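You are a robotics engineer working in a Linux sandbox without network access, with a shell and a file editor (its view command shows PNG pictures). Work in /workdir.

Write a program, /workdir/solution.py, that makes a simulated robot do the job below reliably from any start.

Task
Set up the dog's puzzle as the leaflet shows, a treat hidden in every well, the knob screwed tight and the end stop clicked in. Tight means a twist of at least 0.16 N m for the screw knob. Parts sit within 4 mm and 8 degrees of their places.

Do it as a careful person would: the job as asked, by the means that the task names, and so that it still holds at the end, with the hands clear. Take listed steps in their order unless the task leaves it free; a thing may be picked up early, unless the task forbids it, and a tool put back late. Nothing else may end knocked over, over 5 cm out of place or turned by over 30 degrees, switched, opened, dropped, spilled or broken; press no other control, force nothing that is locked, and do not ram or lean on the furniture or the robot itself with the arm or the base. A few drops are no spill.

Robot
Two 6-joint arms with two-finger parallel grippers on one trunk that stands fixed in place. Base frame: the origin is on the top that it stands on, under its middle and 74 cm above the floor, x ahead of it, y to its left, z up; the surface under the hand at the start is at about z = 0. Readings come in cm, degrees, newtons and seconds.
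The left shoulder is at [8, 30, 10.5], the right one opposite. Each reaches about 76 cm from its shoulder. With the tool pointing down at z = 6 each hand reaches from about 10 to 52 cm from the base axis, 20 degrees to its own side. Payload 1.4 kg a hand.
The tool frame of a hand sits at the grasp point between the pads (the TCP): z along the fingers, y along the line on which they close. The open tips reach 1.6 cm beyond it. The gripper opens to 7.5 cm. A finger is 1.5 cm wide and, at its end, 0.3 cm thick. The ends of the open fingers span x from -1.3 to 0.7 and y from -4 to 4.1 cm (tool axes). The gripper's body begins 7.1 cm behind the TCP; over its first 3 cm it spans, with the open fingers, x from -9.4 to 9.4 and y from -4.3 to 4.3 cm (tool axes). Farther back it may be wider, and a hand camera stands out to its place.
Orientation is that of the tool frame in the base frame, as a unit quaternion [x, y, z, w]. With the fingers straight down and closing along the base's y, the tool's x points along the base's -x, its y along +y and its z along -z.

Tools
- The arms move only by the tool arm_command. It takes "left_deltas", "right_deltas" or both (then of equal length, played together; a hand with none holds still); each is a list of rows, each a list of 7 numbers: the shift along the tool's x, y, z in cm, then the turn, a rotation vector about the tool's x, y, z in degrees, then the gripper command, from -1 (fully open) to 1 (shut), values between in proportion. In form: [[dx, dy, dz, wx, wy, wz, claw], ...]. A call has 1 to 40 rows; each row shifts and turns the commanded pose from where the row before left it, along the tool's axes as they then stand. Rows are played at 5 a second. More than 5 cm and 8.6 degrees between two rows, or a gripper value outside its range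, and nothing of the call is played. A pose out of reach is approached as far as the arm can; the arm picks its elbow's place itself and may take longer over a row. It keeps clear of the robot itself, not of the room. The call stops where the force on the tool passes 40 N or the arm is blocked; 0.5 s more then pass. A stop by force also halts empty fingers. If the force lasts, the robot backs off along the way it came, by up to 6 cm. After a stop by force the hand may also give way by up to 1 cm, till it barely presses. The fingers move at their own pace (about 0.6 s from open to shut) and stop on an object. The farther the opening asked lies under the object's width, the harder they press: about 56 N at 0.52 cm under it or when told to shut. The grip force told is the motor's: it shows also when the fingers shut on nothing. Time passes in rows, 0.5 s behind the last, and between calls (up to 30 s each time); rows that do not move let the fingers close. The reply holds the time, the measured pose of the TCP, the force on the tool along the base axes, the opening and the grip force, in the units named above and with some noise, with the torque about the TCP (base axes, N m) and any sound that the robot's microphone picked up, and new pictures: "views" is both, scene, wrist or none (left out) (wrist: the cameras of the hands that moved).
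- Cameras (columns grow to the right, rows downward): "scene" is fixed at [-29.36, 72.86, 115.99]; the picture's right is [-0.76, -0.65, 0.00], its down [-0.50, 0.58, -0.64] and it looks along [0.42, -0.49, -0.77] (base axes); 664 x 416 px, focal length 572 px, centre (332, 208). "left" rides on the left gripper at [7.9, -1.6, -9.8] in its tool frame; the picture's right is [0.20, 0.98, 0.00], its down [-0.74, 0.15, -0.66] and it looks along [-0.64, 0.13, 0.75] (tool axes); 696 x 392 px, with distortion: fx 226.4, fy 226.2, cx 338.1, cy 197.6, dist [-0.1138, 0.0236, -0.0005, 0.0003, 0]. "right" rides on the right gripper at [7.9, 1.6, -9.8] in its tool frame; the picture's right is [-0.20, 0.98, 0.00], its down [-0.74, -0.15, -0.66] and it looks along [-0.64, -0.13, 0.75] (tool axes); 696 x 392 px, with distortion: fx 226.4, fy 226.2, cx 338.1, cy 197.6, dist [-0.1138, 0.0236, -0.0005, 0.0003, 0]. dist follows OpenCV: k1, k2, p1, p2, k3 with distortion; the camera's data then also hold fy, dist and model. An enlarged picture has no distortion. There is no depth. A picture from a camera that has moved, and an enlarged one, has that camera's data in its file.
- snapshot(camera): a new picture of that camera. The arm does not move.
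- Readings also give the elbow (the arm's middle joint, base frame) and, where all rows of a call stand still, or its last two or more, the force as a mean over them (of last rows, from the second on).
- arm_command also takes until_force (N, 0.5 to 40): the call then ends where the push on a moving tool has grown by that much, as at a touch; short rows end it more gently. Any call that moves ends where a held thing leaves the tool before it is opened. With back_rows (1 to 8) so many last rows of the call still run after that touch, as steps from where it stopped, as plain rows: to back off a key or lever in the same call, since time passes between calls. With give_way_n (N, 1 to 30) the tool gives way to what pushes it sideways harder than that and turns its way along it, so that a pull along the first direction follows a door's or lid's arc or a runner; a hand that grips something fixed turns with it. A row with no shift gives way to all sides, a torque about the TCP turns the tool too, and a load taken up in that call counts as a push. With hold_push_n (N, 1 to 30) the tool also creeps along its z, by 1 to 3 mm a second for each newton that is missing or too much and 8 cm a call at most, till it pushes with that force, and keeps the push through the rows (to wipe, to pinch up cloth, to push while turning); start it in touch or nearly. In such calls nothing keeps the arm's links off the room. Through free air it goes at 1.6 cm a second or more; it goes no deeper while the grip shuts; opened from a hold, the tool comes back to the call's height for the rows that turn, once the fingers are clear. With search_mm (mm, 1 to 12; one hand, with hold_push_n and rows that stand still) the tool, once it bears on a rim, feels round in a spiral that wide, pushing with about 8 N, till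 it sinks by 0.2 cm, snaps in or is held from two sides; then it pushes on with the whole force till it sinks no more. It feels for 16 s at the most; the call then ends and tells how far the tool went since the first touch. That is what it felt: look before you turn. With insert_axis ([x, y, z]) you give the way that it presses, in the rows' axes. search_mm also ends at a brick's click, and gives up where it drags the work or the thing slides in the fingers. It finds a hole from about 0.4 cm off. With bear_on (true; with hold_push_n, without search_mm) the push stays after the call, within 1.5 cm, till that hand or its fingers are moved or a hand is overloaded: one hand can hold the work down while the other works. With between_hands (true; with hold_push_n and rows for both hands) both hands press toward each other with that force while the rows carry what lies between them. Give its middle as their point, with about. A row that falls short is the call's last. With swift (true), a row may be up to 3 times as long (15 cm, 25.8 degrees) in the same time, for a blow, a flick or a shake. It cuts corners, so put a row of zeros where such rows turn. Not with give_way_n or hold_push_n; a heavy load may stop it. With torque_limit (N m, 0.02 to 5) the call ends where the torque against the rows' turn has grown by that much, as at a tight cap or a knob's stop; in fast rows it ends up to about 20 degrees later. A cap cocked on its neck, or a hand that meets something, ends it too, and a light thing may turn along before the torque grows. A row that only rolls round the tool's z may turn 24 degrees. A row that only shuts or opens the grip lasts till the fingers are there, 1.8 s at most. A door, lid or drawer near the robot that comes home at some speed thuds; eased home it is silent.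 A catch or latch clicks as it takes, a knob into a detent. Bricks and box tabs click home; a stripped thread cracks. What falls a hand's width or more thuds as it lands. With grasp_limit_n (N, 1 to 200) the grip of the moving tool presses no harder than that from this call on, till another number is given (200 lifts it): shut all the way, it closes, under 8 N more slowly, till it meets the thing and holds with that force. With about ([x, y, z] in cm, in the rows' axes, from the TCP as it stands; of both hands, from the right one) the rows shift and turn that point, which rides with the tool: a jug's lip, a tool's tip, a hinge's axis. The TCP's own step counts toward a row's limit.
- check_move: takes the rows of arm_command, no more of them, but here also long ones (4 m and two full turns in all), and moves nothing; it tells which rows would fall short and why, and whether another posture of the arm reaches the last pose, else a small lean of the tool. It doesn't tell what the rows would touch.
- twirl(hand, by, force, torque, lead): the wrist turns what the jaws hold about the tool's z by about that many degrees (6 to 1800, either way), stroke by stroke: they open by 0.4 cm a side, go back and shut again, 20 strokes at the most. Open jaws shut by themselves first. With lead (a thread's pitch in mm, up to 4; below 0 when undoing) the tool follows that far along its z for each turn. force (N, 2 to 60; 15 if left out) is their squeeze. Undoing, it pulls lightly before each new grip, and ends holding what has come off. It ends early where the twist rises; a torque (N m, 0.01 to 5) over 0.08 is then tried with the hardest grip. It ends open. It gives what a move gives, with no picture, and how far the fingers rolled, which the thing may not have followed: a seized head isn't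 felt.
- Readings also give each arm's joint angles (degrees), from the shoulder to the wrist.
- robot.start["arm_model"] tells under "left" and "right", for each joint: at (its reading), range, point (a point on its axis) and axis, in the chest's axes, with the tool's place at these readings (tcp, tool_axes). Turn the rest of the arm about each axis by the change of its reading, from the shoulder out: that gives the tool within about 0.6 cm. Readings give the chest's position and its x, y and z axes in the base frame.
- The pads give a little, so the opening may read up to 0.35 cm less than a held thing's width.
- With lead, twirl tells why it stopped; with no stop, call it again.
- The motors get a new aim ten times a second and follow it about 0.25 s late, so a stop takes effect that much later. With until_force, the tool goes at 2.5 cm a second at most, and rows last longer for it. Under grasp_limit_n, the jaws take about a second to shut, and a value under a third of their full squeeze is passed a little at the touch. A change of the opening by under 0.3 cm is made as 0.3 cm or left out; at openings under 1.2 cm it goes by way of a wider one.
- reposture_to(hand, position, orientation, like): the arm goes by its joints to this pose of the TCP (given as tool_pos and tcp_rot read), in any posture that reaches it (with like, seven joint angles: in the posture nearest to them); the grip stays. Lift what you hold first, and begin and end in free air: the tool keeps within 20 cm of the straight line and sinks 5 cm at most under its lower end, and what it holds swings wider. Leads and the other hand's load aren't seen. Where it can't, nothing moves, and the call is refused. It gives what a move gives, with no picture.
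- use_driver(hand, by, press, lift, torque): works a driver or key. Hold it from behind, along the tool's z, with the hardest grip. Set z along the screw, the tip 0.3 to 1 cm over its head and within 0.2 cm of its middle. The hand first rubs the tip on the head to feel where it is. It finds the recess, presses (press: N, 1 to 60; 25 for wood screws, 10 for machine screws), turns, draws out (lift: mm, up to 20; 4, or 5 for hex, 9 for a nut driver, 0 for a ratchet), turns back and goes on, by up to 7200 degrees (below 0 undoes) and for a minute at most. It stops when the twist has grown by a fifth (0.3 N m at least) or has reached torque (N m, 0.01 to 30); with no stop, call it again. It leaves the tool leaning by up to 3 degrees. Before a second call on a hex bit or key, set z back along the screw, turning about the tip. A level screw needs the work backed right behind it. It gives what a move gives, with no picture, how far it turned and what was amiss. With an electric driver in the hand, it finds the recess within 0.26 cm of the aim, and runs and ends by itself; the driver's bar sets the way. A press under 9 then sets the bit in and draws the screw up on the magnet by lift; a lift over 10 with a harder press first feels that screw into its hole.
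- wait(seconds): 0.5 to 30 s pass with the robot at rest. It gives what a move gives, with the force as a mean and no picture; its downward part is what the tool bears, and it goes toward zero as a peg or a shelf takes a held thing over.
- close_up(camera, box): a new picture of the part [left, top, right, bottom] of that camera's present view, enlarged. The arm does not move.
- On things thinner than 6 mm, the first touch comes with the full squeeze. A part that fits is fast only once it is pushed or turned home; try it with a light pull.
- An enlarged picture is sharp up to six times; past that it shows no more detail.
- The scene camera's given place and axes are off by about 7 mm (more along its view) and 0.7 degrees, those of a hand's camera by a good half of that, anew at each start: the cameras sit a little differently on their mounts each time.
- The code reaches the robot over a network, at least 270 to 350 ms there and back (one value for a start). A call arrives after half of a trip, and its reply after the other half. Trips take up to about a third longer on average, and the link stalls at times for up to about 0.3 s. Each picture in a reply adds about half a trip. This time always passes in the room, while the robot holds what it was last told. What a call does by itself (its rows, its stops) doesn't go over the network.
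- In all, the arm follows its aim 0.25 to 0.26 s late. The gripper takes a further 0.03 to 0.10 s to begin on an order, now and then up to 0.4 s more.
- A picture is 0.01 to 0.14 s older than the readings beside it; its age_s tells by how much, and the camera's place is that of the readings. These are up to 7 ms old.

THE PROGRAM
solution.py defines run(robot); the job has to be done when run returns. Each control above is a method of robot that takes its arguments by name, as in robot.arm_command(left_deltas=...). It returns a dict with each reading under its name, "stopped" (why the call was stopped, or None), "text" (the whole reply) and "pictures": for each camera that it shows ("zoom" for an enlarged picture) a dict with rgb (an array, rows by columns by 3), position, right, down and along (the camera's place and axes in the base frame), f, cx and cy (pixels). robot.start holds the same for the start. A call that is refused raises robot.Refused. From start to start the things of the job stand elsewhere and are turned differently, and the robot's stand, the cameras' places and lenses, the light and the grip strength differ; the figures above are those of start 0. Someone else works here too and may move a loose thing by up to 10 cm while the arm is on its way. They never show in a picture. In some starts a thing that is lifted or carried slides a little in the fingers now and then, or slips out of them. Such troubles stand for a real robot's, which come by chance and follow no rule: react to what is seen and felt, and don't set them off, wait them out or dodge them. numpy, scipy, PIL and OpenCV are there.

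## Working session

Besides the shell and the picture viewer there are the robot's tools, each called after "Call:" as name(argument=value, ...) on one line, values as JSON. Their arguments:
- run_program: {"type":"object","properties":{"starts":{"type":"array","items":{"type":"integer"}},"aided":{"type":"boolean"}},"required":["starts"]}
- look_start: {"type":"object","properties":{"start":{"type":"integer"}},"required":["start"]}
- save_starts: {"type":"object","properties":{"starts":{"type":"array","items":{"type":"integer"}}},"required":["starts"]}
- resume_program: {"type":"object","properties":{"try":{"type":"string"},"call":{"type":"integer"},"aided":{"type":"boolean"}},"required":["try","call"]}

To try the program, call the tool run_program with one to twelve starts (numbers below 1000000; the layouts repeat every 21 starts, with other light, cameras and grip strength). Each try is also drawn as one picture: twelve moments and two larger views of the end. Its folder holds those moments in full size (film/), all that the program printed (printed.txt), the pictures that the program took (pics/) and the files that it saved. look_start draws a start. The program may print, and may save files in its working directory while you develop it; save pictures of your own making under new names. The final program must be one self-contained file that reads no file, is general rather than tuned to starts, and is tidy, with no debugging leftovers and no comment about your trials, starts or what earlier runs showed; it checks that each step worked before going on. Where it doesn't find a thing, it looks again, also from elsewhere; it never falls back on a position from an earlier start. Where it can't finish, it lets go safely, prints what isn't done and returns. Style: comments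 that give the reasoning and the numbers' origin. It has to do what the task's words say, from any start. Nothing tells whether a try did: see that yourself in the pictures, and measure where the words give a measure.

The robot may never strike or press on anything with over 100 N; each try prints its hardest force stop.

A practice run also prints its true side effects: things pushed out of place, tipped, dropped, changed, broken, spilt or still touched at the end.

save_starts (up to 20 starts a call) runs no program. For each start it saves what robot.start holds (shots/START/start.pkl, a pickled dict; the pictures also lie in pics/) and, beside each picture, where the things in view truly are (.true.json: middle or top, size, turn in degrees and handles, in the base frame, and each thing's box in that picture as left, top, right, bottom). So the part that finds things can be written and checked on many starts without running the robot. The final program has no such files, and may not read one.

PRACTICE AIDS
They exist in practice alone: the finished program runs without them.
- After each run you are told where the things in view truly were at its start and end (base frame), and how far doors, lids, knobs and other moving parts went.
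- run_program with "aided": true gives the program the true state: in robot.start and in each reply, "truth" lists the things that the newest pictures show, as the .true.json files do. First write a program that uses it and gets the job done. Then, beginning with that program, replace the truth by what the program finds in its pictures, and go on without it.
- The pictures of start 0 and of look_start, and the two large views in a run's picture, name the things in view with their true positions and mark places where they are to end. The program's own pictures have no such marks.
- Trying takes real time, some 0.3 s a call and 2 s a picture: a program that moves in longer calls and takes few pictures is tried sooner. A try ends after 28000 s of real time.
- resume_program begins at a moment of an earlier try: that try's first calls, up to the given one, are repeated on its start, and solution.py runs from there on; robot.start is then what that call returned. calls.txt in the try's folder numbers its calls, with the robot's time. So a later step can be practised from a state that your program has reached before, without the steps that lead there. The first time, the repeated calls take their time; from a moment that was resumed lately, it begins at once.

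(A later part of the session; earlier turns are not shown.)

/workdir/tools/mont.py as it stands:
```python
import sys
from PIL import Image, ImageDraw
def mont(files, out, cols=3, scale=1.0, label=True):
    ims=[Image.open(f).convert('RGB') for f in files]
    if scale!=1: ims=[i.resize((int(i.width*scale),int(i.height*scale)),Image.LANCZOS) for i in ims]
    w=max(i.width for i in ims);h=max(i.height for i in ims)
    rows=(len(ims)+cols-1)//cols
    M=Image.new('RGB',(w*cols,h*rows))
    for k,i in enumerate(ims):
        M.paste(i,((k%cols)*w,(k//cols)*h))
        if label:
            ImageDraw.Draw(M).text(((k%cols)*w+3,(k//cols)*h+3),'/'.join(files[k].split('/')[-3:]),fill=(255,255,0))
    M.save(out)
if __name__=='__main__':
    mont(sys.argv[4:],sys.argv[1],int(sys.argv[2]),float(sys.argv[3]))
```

View /workdir/tmp/a.png

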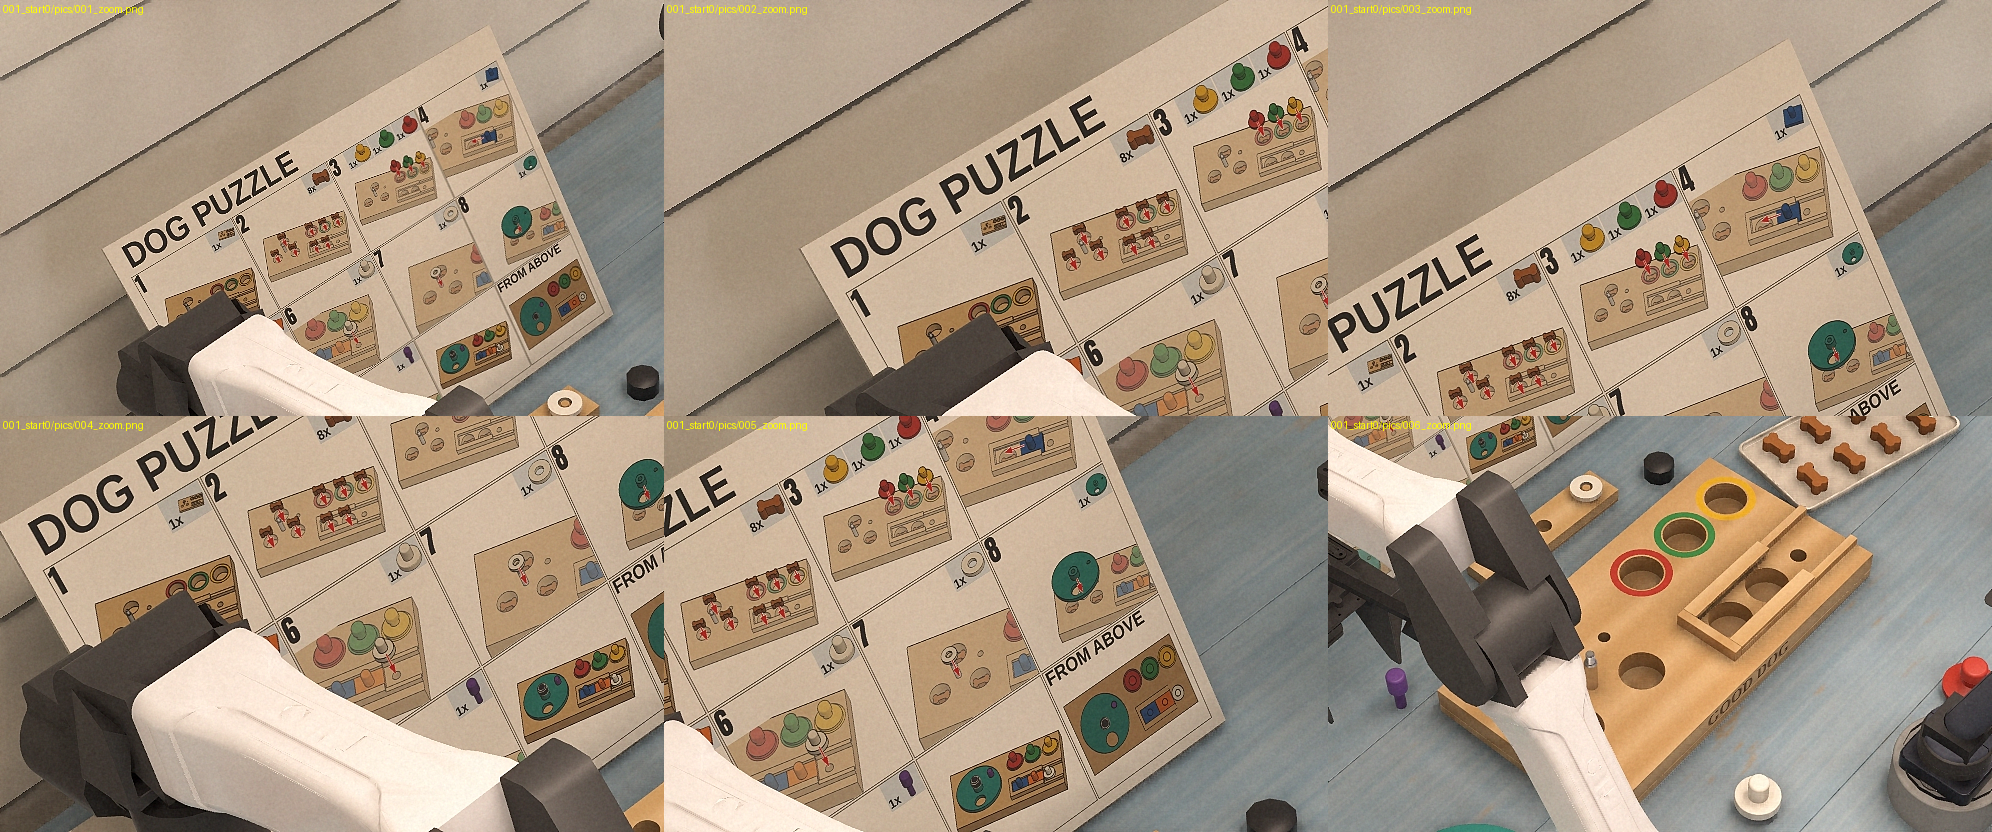

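View /workdir/tmp/b.png

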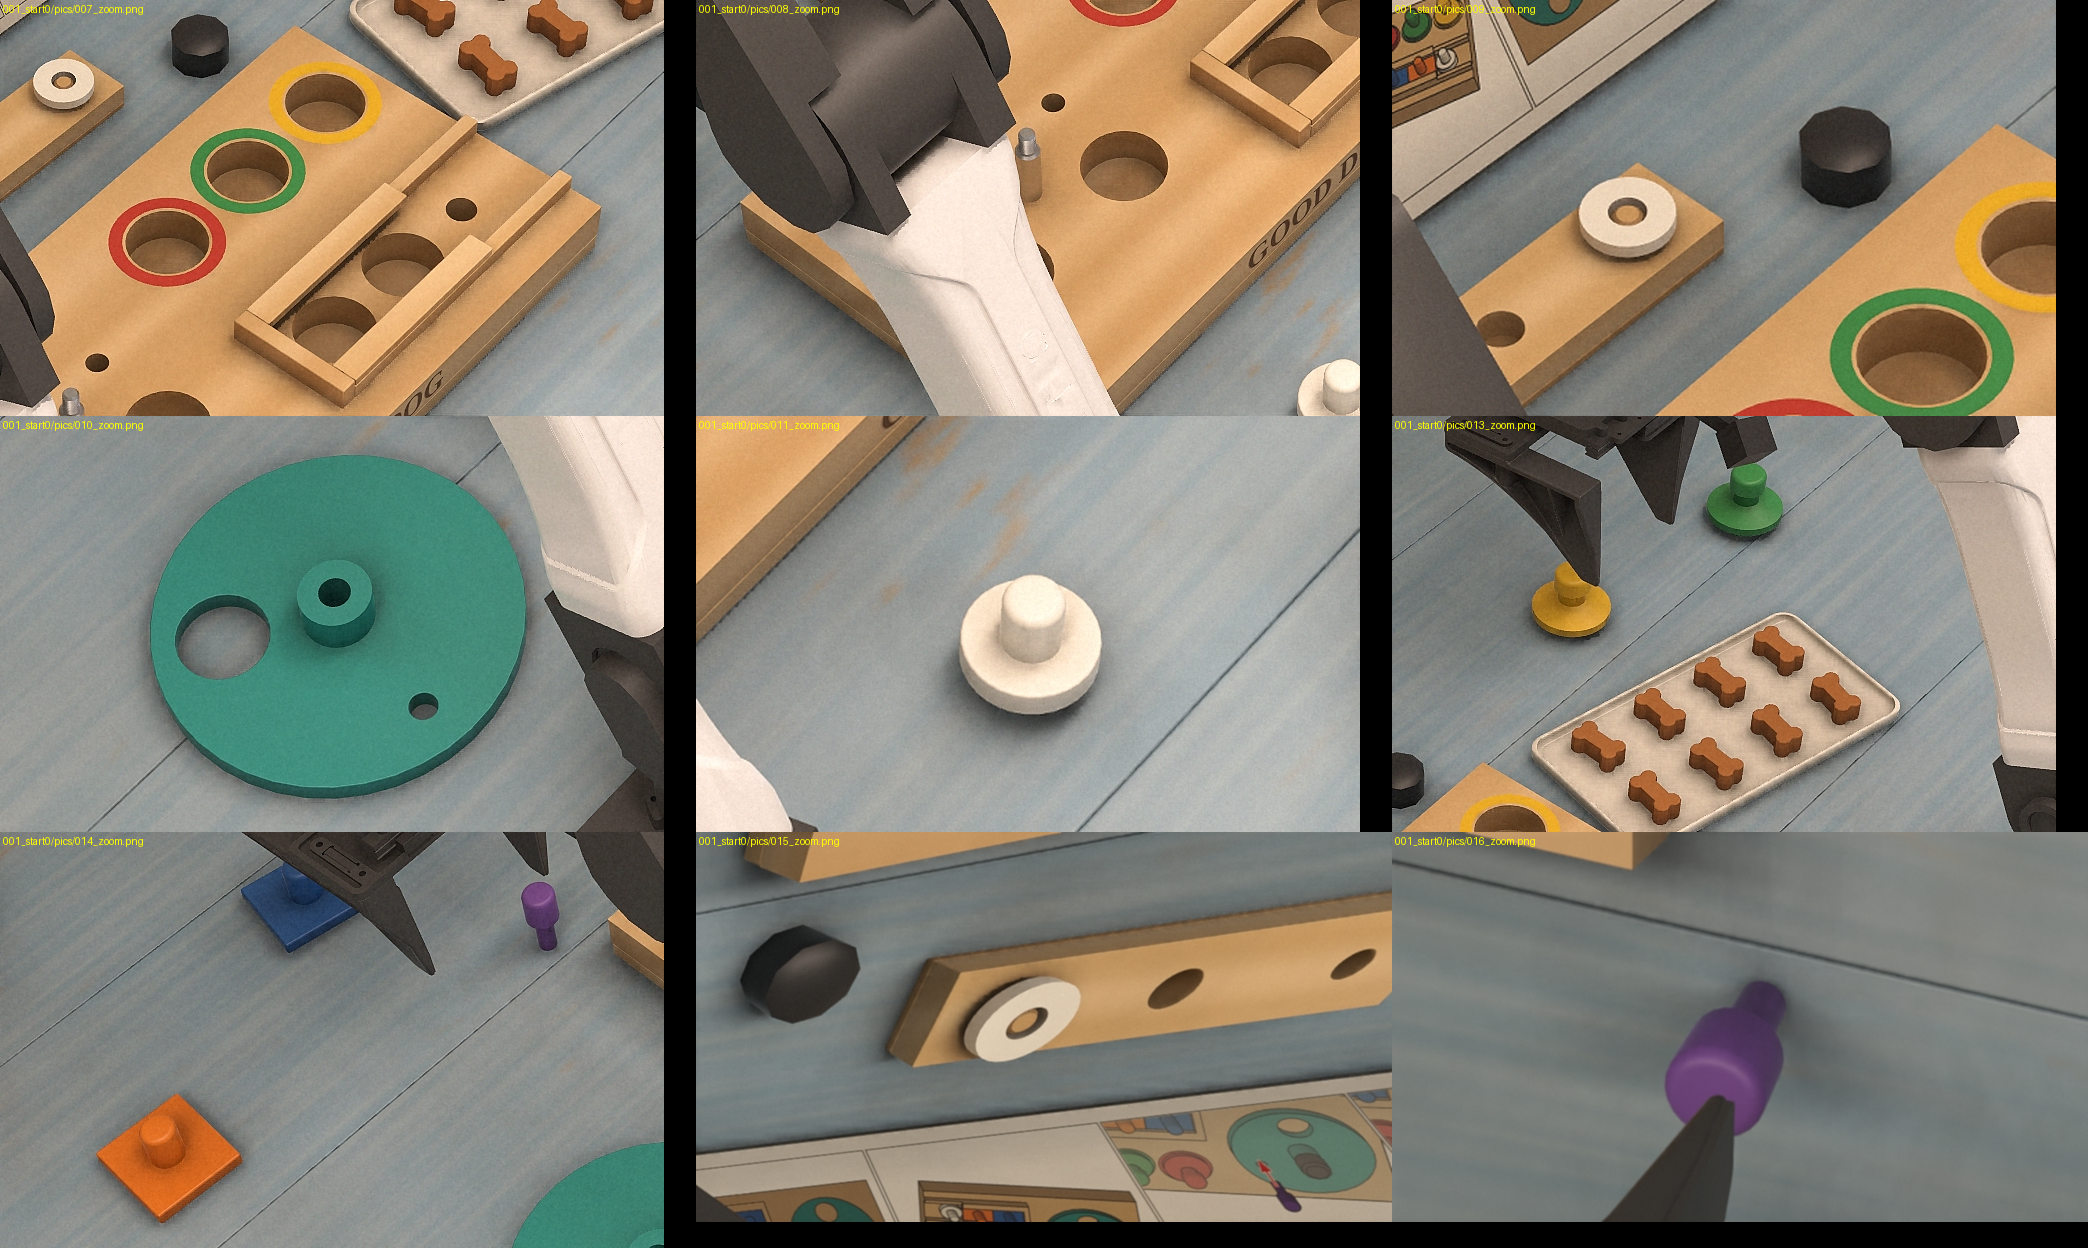

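```bash
cd /workdir; python3 tools/mont.py tmp/a.png 3 1 shots/{1,2,3,4,5,6,7,8,9}/pics/000_scene.png; python3 tools/mont.py tmp/b.png 3 1 shots/{10,11,12,13,14,15,16,17,18,19}/pics/000_scene.png
python3 - <<'EOF'
import json,glob
for s in range(20):
    T={}
    for c in ('scene','left','right'):
        for t in json.load(open(f'/workdir/shots/{s}/pics/000_{c}.true.json'))['things']:
            T[(t['name'],tuple(t['centre']))]=t
    out=[]
    tr=[t for t in T.values() if 'treat' in t['name']]
    import numpy as np
    print(s,'treats',len(tr),np.mean([t['centre'] for t in tr],0).round(1), [t['yaw'] for t in tr][:3])
    print('   ', '; '.join(f"{t['name']} {t['centre']} {t['yaw']:.0f}" for t in T.values() if 'treat' not in t['name']))
EOF
```

```text
0 treats 8 [ 31.9 -29.4   1.1] [-15.0, -9.0, -17.0]
    dog puzzle board [29.1, 3.5, 3.9] -89; red stopper [4.3, -10.3, 2.0] 16; green stopper [42.9, -47.4, 2.0] -100; yellow stopper [45.5, -32.0, 2.0] -9; blue slide [54.2, 30.8, 1.6] 80; orange slide [46.7, 46.1, 1.6] 177; spacer ring [46.4, -4.9, 2.3] -92; puzzle disc [22.9, 34.9, 1.4] 143
1 treats 8 [ 18.4 -13.4   1.1] [-2.0, 3.0, -5.0]
    dog puzzle board [23.2, 19.7, 3.9] -92; red stopper [33.1, -16.7, 2.0] 157; green stopper [2.9, 13.7, 2.0] 126; yellow stopper [28.3, -34.0, 2.0] -153; blue slide [28.2, 51.1, 1.6] -164; orange slide [37.6, 44.8, 1.6] -14; spacer ring [39.8, 24.7, 2.3] -100; puzzle disc [13.3, 55.5, 1.4] -160
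2 treats 8 [ 25.2 -11.9   1.1] [-2.0, 3.0, -4.0]
    dog puzzle board [28.5, 25.0, 3.9] -90; red stopper [11.6, -9.7, 2.0] -171; green stopper [44.9, 6.3, 2.0] -157; yellow stopper [44.8, -27.1, 2.0] -55; blue slide [26.2, 62.7, 1.6] 72; orange slide [37.3, 58.7, 1.6] -34; spacer ring [45.9, 16.4, 2.3] -77; puzzle disc [11.4, 57.1, 1.4] 111
3 treats 8 [ 24.5 -47.9   1.1] [-2.0, 4.0, -4.0]
    dog puzzle board [28.5, -15.0, 3.9] -90; red stopper [44.5, -37.0, 2.0] 170; green stopper [46.8, -56.0, 2.0] 146; yellow stopper [8.3, -50.5, 2.0] 53; blue slide [45.8, 0.5, 1.6] -88; orange slide [55.4, 18.7, 1.6] -87; spacer ring [43.7, -19.1, 2.3] -93; puzzle disc [22.5, 19.8, 1.4] -27
4 treats 8 [ 20.  -52.8   1.1] [-2.0, 4.0, -4.0]
    dog puzzle board [22.4, -20.3, 3.9] -89; red stopper [-0.8, -45.2, 2.0] -44; green stopper [40.5, -37.5, 2.0] -32; yellow stopper [33.6, -71.4, 2.0] -141; blue slide [40.3, 0.9, 1.6] 156; orange slide [49.9, 12.5, 1.6] -59; spacer ring [42.0, -19.6, 2.3] -72; puzzle disc [17.1, 12.0, 1.4] 64
5 treats 8 [ 21.9 -24.8   1.1] [15.0, 21.0, 13.0]
    dog puzzle board [23.1, 13.1, 3.9] 88; red stopper [40.4, -17.1, 2.0] -2; green stopper [44.9, -25.4, 2.0] -106; yellow stopper [36.5, -35.5, 2.0] -133; blue slide [39.2, 29.3, 1.6] -97; orange slide [56.7, 34.6, 1.6] -94; spacer ring [43.8, 9.8, 2.3] -99; puzzle disc [27.0, 46.8, 1.4] -167
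6 treats 8 [ 24.8 -17.4   1.1] [-4.0, 2.0, -6.0]
    dog puzzle board [26.1, 14.2, 3.9] -91; red stopper [58.0, -17.0, 2.0] 22; green stopper [43.1, -27.1, 2.0] -115; yellow stopper [33.1, -36.7, 2.0] -147; blue slide [44.0, 33.6, 1.6] -104; orange slide [48.5, 59.7, 1.6] -148; spacer ring [48.7, 3.2, 2.3] -85; puzzle disc [15.7, 53.0, 1.4] -99
7 treats 8 [ 17.1 -48.8   1.1] [-27.0, -21.0, -29.0]
    dog puzzle board [25.2, -11.2, 3.9] -87; red stopper [48.6, -46.9, 2.0] -177; green stopper [34.1, -43.2, 2.0] 47; yellow stopper [45.3, -55.1, 2.0] -143; blue slide [59.5, 17.0, 1.6] 78; orange slide [44.9, 2.9, 1.6] 96; spacer ring [41.2, -16.8, 2.3] -94; puzzle disc [26.5, 23.8, 1.4] -28
8 treats 8 [ 23.5 -47.2   1.1] [4.0, 9.0, 1.0]
    dog puzzle board [29.0, -13.8, 3.9] -93; red stopper [36.1, -67.0, 2.0] 134; green stopper [48.1, -49.6, 2.0] 98; yellow stopper [6.3, -44.4, 2.0] -7; blue slide [49.1, 14.8, 1.6] 6; orange slide [42.8, 24.1, 1.6] 10; spacer ring [44.1, -18.7, 2.3] -94; puzzle disc [21.6, 18.4, 1.4] -176
9 treats 8 [25.2 -7.4  1.1] [-2.0, 3.0, -4.0]
    dog puzzle board [28.5, 25.0, 3.9] -86; red stopper [46.4, -5.3, 2.0] -122; green stopper [11.1, 3.9, 2.0] 26; yellow stopper [30.5, -24.7, 2.0] -71; blue slide [49.0, 52.3, 1.6] -80; orange slide [40.3, 51.0, 1.6] -56; spacer ring [43.4, 23.2, 2.3] -91; puzzle disc [19.9, 64.9, 1.4] -42
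10 treats 8 [ 28.  -17.2   1.1] [1.0, 7.0, -1.0]
    dog puzzle board [26.9, 16.3, 3.9] -94; red stopper [35.5, -35.3, 2.0] 58; green stopper [9.6, -11.5, 2.0] -170; yellow stopper [41.4, -17.8, 2.0] -165; blue slide [45.2, 38.3, 1.6] 1; orange slide [52.0, 46.9, 1.6] 101; spacer ring [43.2, 13.0, 2.3] -92; puzzle disc [23.7, 55.5, 1.4] -152
11 treats 8 [ 30.1 -35.7   1.1] [1.0, 7.0, -1.0]
    dog puzzle board [30.3, -4.0, 3.9] -90; red stopper [15.1, -13.9, 2.0] -90; green stopper [17.7, -30.6, 2.0] -43; yellow stopper [43.5, -51.2, 2.0] -127; blue slide [37.3, 21.7, 1.6] 67; orange slide [60.4, 28.3, 1.6] -131; spacer ring [46.3, -4.3, 2.3] -82; puzzle disc [30.6, 37.5, 1.4] -94
12 treats 8 [ 24.5 -47.9   1.1] [-2.0, 4.0, -4.0]
    dog puzzle board [28.2, -15.7, 3.9] -91; red stopper [11.9, -17.7, 2.0] 173; green stopper [39.6, -61.4, 2.0] 27; yellow stopper [6.7, -49.6, 2.0] -27; blue slide [51.2, 16.1, 1.6] -80; orange slide [42.3, 23.0, 1.6] 97; spacer ring [45.8, -22.9, 2.3] -76; puzzle disc [24.5, 16.8, 1.4] 57
13 treats 8 [ 19.2 -41.    1.1] [7.0, 13.0, 5.0]
    dog puzzle board [23.0, -1.6, 3.9] -84; red stopper [41.5, -20.8, 2.0] -9; yellow stopper [40.0, -13.5, 2.0] -97; blue slide [42.4, 30.0, 1.6] -93; orange slide [42.1, 20.1, 1.6] -10; spacer ring [44.3, -6.2, 2.3] -85; puzzle disc [23.6, 34.8, 1.4] 173; locking peg [54.6, 24.5, 2.3] -124
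14 treats 7 [ 25.5 -26.2   1.1] [11.0, 3.0, 0.0]
    dog puzzle board [23.8, 10.1, 3.9] -92; red stopper [43.5, -24.5, 2.0] 85; green stopper [23.9, -46.9, 2.0] 171; yellow stopper [42.3, -37.4, 2.0] 137; blue slide [42.2, 23.1, 1.6] 31; orange slide [42.9, 47.1, 1.6] 21; spacer ring [39.9, -6.6, 2.3] -113; puzzle disc [23.5, 45.0, 1.4] -129; locking peg [53.3, 32.7, 2.3] 107
15 treats 8 [ 18.6 -10.    1.1] [-13.0, -7.0, -15.0]
    dog puzzle board [28.1, 24.3, 3.9] -90; red stopper [11.9, 15.8, 2.0] 95; green stopper [35.8, -2.2, 2.0] 90; yellow stopper [50.4, -9.8, 2.0] -177; blue slide [36.6, 52.7, 1.6] -140; orange slide [46.4, 69.1, 1.6] -41; spacer ring [44.2, 23.4, 2.3] -85; puzzle disc [21.7, 62.4, 1.4] -176
16 treats 8 [ 18.5 -10.9   1.1] [-19.0, -13.0, -21.0]
    dog puzzle board [28.8, 24.7, 3.9] -94; red stopper [50.7, -5.3, 2.0] 96; green stopper [41.8, -6.9, 2.0] -105; yellow stopper [36.1, -19.9, 2.0] 60; blue slide [30.7, 52.0, 1.6] -116; orange slide [41.2, 51.5, 1.6] 28; spacer ring [44.0, 24.0, 2.3] -90; puzzle disc [9.3, 58.3, 1.4] 82
17 treats 8 [ 21.  -52.    1.1] [-17.0, -11.0, -19.0]
    dog puzzle board [22.7, -16.0, 3.9] -88; red stopper [49.0, -62.3, 2.0] 28; green stopper [36.1, -43.6, 2.0] 139; yellow stopper [54.7, -43.8, 2.0] 25; blue slide [45.9, 5.8, 1.6] 7; orange slide [51.3, 19.8, 1.6] -71; spacer ring [39.1, -24.2, 2.3] -119; puzzle disc [16.5, 15.5, 1.4] 82
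18 treats 8 [ 12.7 -55.5   1.1] [18.0, 24.0, 16.0]
    dog puzzle board [24.6, -20.0, 3.9] -93; red stopper [42.5, -49.9, 2.0] 85; green stopper [30.3, -69.8, 2.0] 176; yellow stopper [34.6, -48.5, 2.0] -14; blue slide [32.9, 10.2, 1.6] -125; orange slide [48.4, 10.1, 1.6] 3; spacer ring [39.5, -20.1, 2.3] -94; puzzle disc [14.8, 14.3, 1.4] -167
19 treats 7 [ 29.8 -18.8   1.1] [7.0, 13.0, 5.0]
    dog puzzle board [29.5, 15.7, 3.9] -92; red stopper [41.2, -34.7, 2.0] -101; green stopper [54.9, -17.6, 2.0] 39; yellow stopper [19.9, -39.3, 2.0] -138; blue slide [36.3, 42.5, 1.6] -96; orange slide [45.3, 43.4, 1.6] -21; spacer ring [46.7, 7.1, 2.3] -89; puzzle disc [17.9, 47.3, 1.4] -39; locking peg [44.2, 24.6, 2.3] -19
```

View /workdir/tmp/a.png

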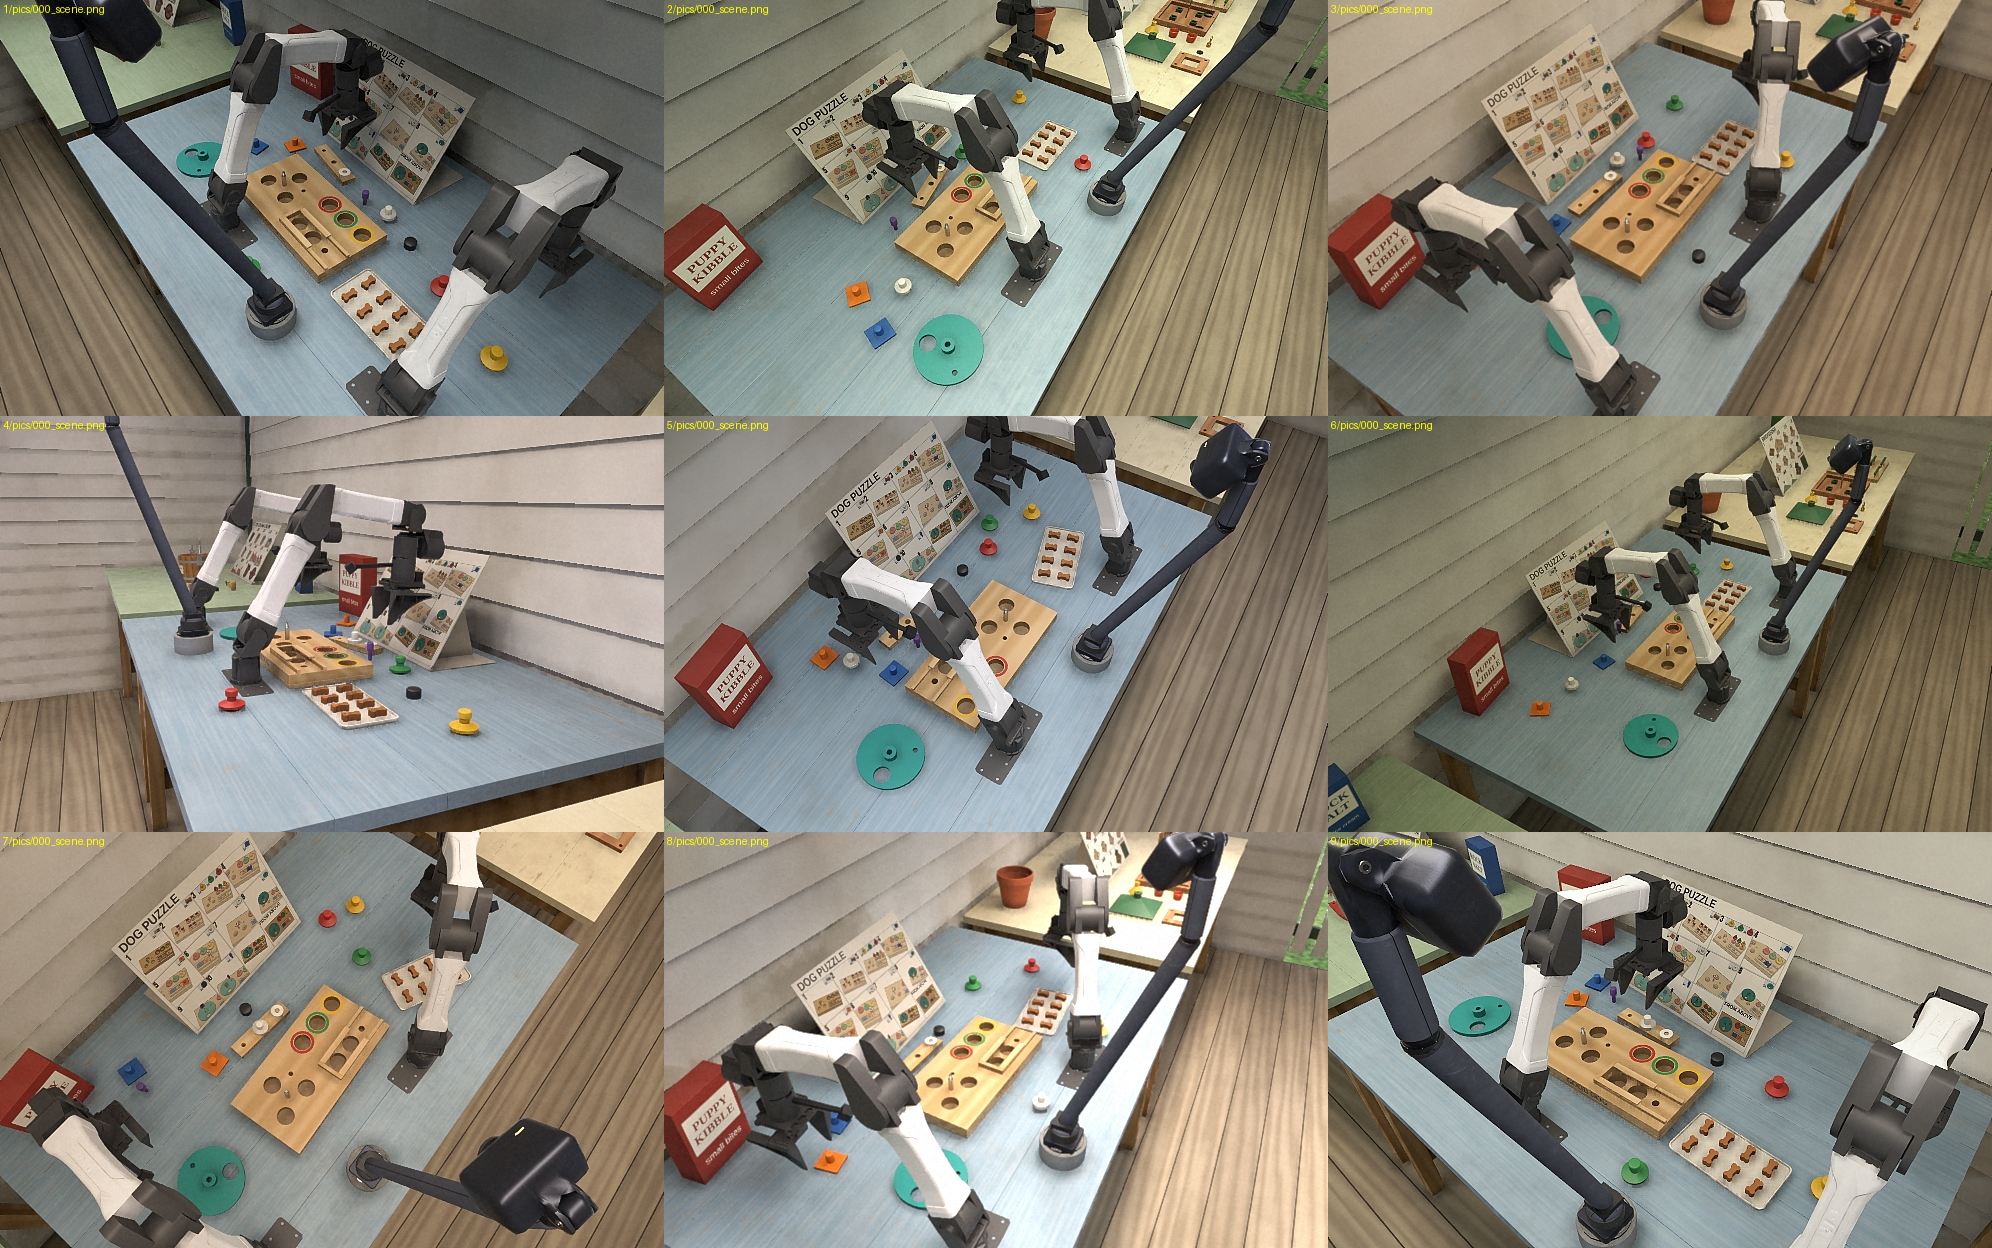

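View /workdir/tmp/b.png

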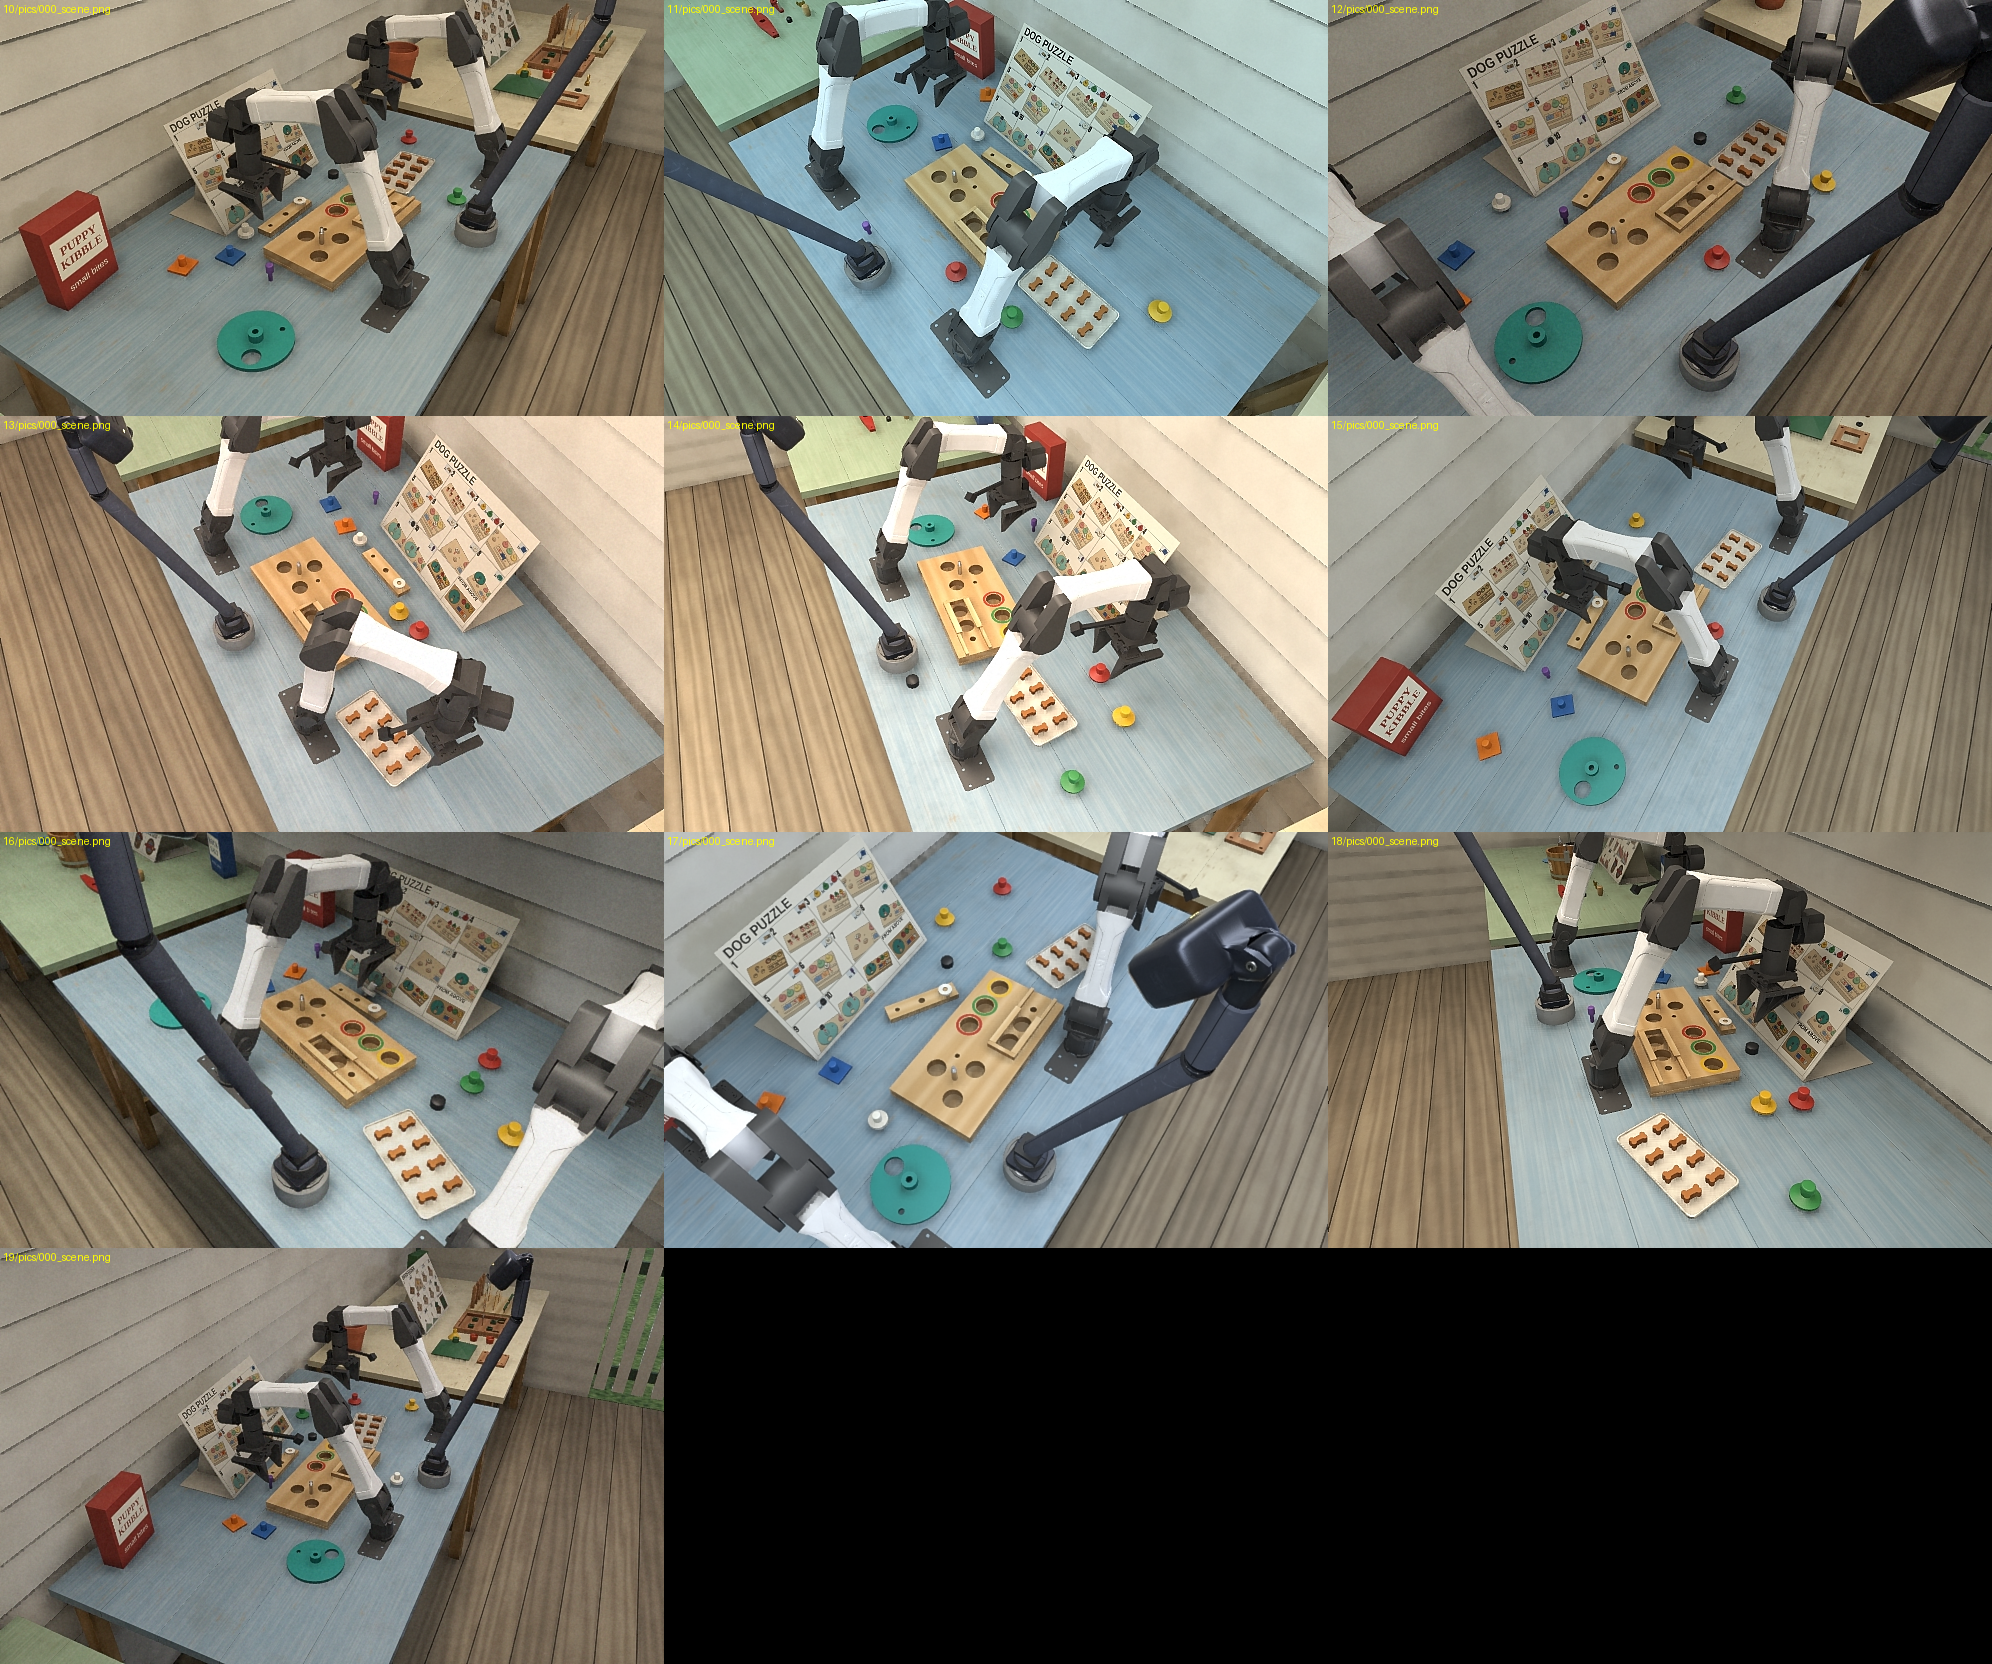

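```bash
cd /workdir; cat > solution.py <<'EOF'
import numpy as np
def run(robot):
    s = robot.start
    p = s['pictures']['scene']
    b = [t for t in s['truth'] if 'board' in t['name']][0]['centre']
    def px(P):
        d = np.array(P)-p['position']
        z = d@p['along']
        return p['cx']+p['f']*(d@p['right'])/z, p['cy']+p['f']*(d@p['down'])/z
    if abs(b[1]+16)<0.2: c=[(50,50,150,140),(130,10,230,100),(80,100,180,190),(160,60,260,150),(90,150,200,235),(170,100,270,190)]
    else: c=[(430,15,520,100),(470,60,555,140),(395,50,485,130),(435,95,525,175),(378,85,468,165),(410,130,510,215)]
    for box in c:
        r = robot.close_up(camera='scene', box=list(box))
EOF
```

```text
(no output)
```

Call:
run_program(starts=[17,13], aided=true)

```text
start 17: the program ran to its end; ended at 4 s after 6 calls; force stops 0; side effects: none; picture: runs/003_start17/film.png
truly, at the start (base frame, cm): dog puzzle board middle [22.7, -16.0, 3.9], turned -88.0 degrees; bone shaped treat middle [20.3, -44.2, 1.1], turned -17.0 degrees; bone shaped treat middle [19.0, -48.9, 1.1], turned -11.0 degrees; bone shaped treat middle [17.7, -53.6, 1.1], turned -19.0 degrees; bone shaped treat middle [16.5, -58.4, 1.1], turned -22.0 degrees; bone shaped treat middle [25.5, -45.6, 1.1], turned -7.0 degrees; bone shaped treat middle [24.2, -50.3, 1.1], turned -14.0 degrees; bone shaped treat middle [22.9, -55.0, 1.1], turned -12.0 degrees; bone shaped treat middle [21.7, -59.8, 1.1], turned -14.0 degrees; red stopper middle [49.0, -62.3, 2.0], turned 28.0 degrees; green stopper middle [36.1, -43.6, 2.0], turned 139.0 degrees; yellow stopper middle [54.7, -43.8, 2.0], turned 25.0 degrees; blue slide middle [45.9, 5.8, 1.6], turned 7.0 degrees; orange slide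 middle [51.3, 19.8, 1.6], turned -71.0 degrees; spacer ring middle [39.1, -24.2, 2.3], turned -119.0 degrees; puzzle disc middle [16.5, 15.5, 1.4], turned 82.0 degrees
truly, at the end (base frame, cm): dog puzzle board middle [22.7, -16.0, 3.9], turned -88.0 degrees; bone shaped treat middle [20.3, -44.2, 1.1], turned -17.0 degrees; bone shaped treat middle [19.0, -48.9, 1.1], turned -11.0 degrees; bone shaped treat middle [17.7, -53.6, 1.1], turned -19.0 degrees; bone shaped treat middle [16.5, -58.4, 1.1], turned -22.0 degrees; bone shaped treat middle [25.5, -45.6, 1.1], turned -7.0 degrees; bone shaped treat middle [24.2, -50.3, 1.1], turned -14.0 degrees; bone shaped treat middle [22.9, -55.0, 1.1], turned -12.0 degrees; bone shaped treat middle [21.7, -59.8, 1.1], turned -14.0 degrees; red stopper middle [49.0, -62.3, 2.0], turned 28.0 degrees; green stopper middle [36.1, -43.6, 2.0], turned 139.0 degrees; yellow stopper middle [54.7, -43.8, 2.0], turned 25.0 degrees; blue slide middle [45.9, 5.8, 1.6], turned 7.0 degrees; orange slide middle [51.3, 19.8, 1.6], turned -71.0 degrees; spacer ring middle [39.1, -24.2, 2.3], turned -119.0 degrees; puzzle disc middle [16.5, 15.5, 1.4], turned 82.0 degrees

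start 13: the program ran to its end; ended at 3 s after 6 calls; force stops 0; side effects: none; picture: runs/003_start13/film.png
truly, at the start (base frame, cm): dog puzzle board middle [23.0, -1.6, 3.9], turned -84.0 degrees; bone shaped treat middle [15.4, -34.2, 1.1], turned 7.0 degrees; bone shaped treat middle [16.1, -39.0, 1.1], turned 13.0 degrees; bone shaped treat middle [16.9, -43.8, 1.1], turned 5.0 degrees; bone shaped treat middle [17.7, -48.7, 1.1], turned 1.0 degrees; bone shaped treat middle [20.7, -33.3, 1.1], turned 17.0 degrees; bone shaped treat middle [21.5, -38.2, 1.1], turned 10.0 degrees; bone shaped treat middle [22.2, -43.0, 1.1], turned 12.0 degrees; bone shaped treat middle [23.0, -47.8, 1.1], turned 10.0 degrees; red stopper middle [41.5, -20.8, 2.0], turned -9.0 degrees; yellow stopper middle [40.0, -13.5, 2.0], turned -97.0 degrees; blue slide middle [42.4, 30.0, 1.6], turned -93.0 degrees; orange slide middle [42.1, 20.1, 1.6], turned -10.0 degrees; spacer ring middle [44.3, -6.2, 2.3], turned -85.0 degrees; puzzle disc middle [23.6, 34.8, 1.4], turned 173.0 degrees; locking peg middle [54.6, 24.5, 2.3], turned -124.0 degrees
truly, at the end (base frame, cm): dog puzzle board middle [23.0, -1.6, 3.9], turned -84.0 degrees; bone shaped treat middle [15.4, -34.2, 1.1], turned 7.0 degrees; bone shaped treat middle [16.1, -39.0, 1.1], turned 13.0 degrees; bone shaped treat middle [16.9, -43.8, 1.1], turned 5.0 degrees; bone shaped treat middle [17.7, -48.7, 1.1], turned 1.0 degrees; bone shaped treat middle [20.7, -33.3, 1.1], turned 17.0 degrees; bone shaped treat middle [21.5, -38.2, 1.1], turned 10.0 degrees; bone shaped treat middle [22.2, -43.0, 1.1], turned 12.0 degrees; bone shaped treat middle [23.0, -47.8, 1.1], turned 10.0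 degrees; red stopper middle [41.5, -20.8, 2.0], turned -9.0 degrees; yellow stopper middle [40.0, -13.5, 2.0], turned -97.0 degrees; blue slide middle [42.4, 30.0, 1.6], turned -93.0 degrees; orange slide middle [42.1, 20.1, 1.6], turned -10.0 degrees; spacer ring middle [44.3, -6.2, 2.3], turned -85.0 degrees; puzzle disc middle [23.6, 34.8, 1.4], turned 173.0 degrees; locking peg middle [54.6, 24.5, 2.3], turned -124.0 degrees
```

```bash
cd /workdir; python3 tools/mont.py tmp/a.png 3 1 runs/003_start17/pics/*zoom.png runs/003_start13/pics/*zoom.png; cat runs/003_start17/calls.txt
```

```text
1 0.3 s close_up
2 1.0 s close_up
3 1.6 s close_up
4 2.2 s close_up
5 2.8 s close_up
6 3.3 s close_up
```

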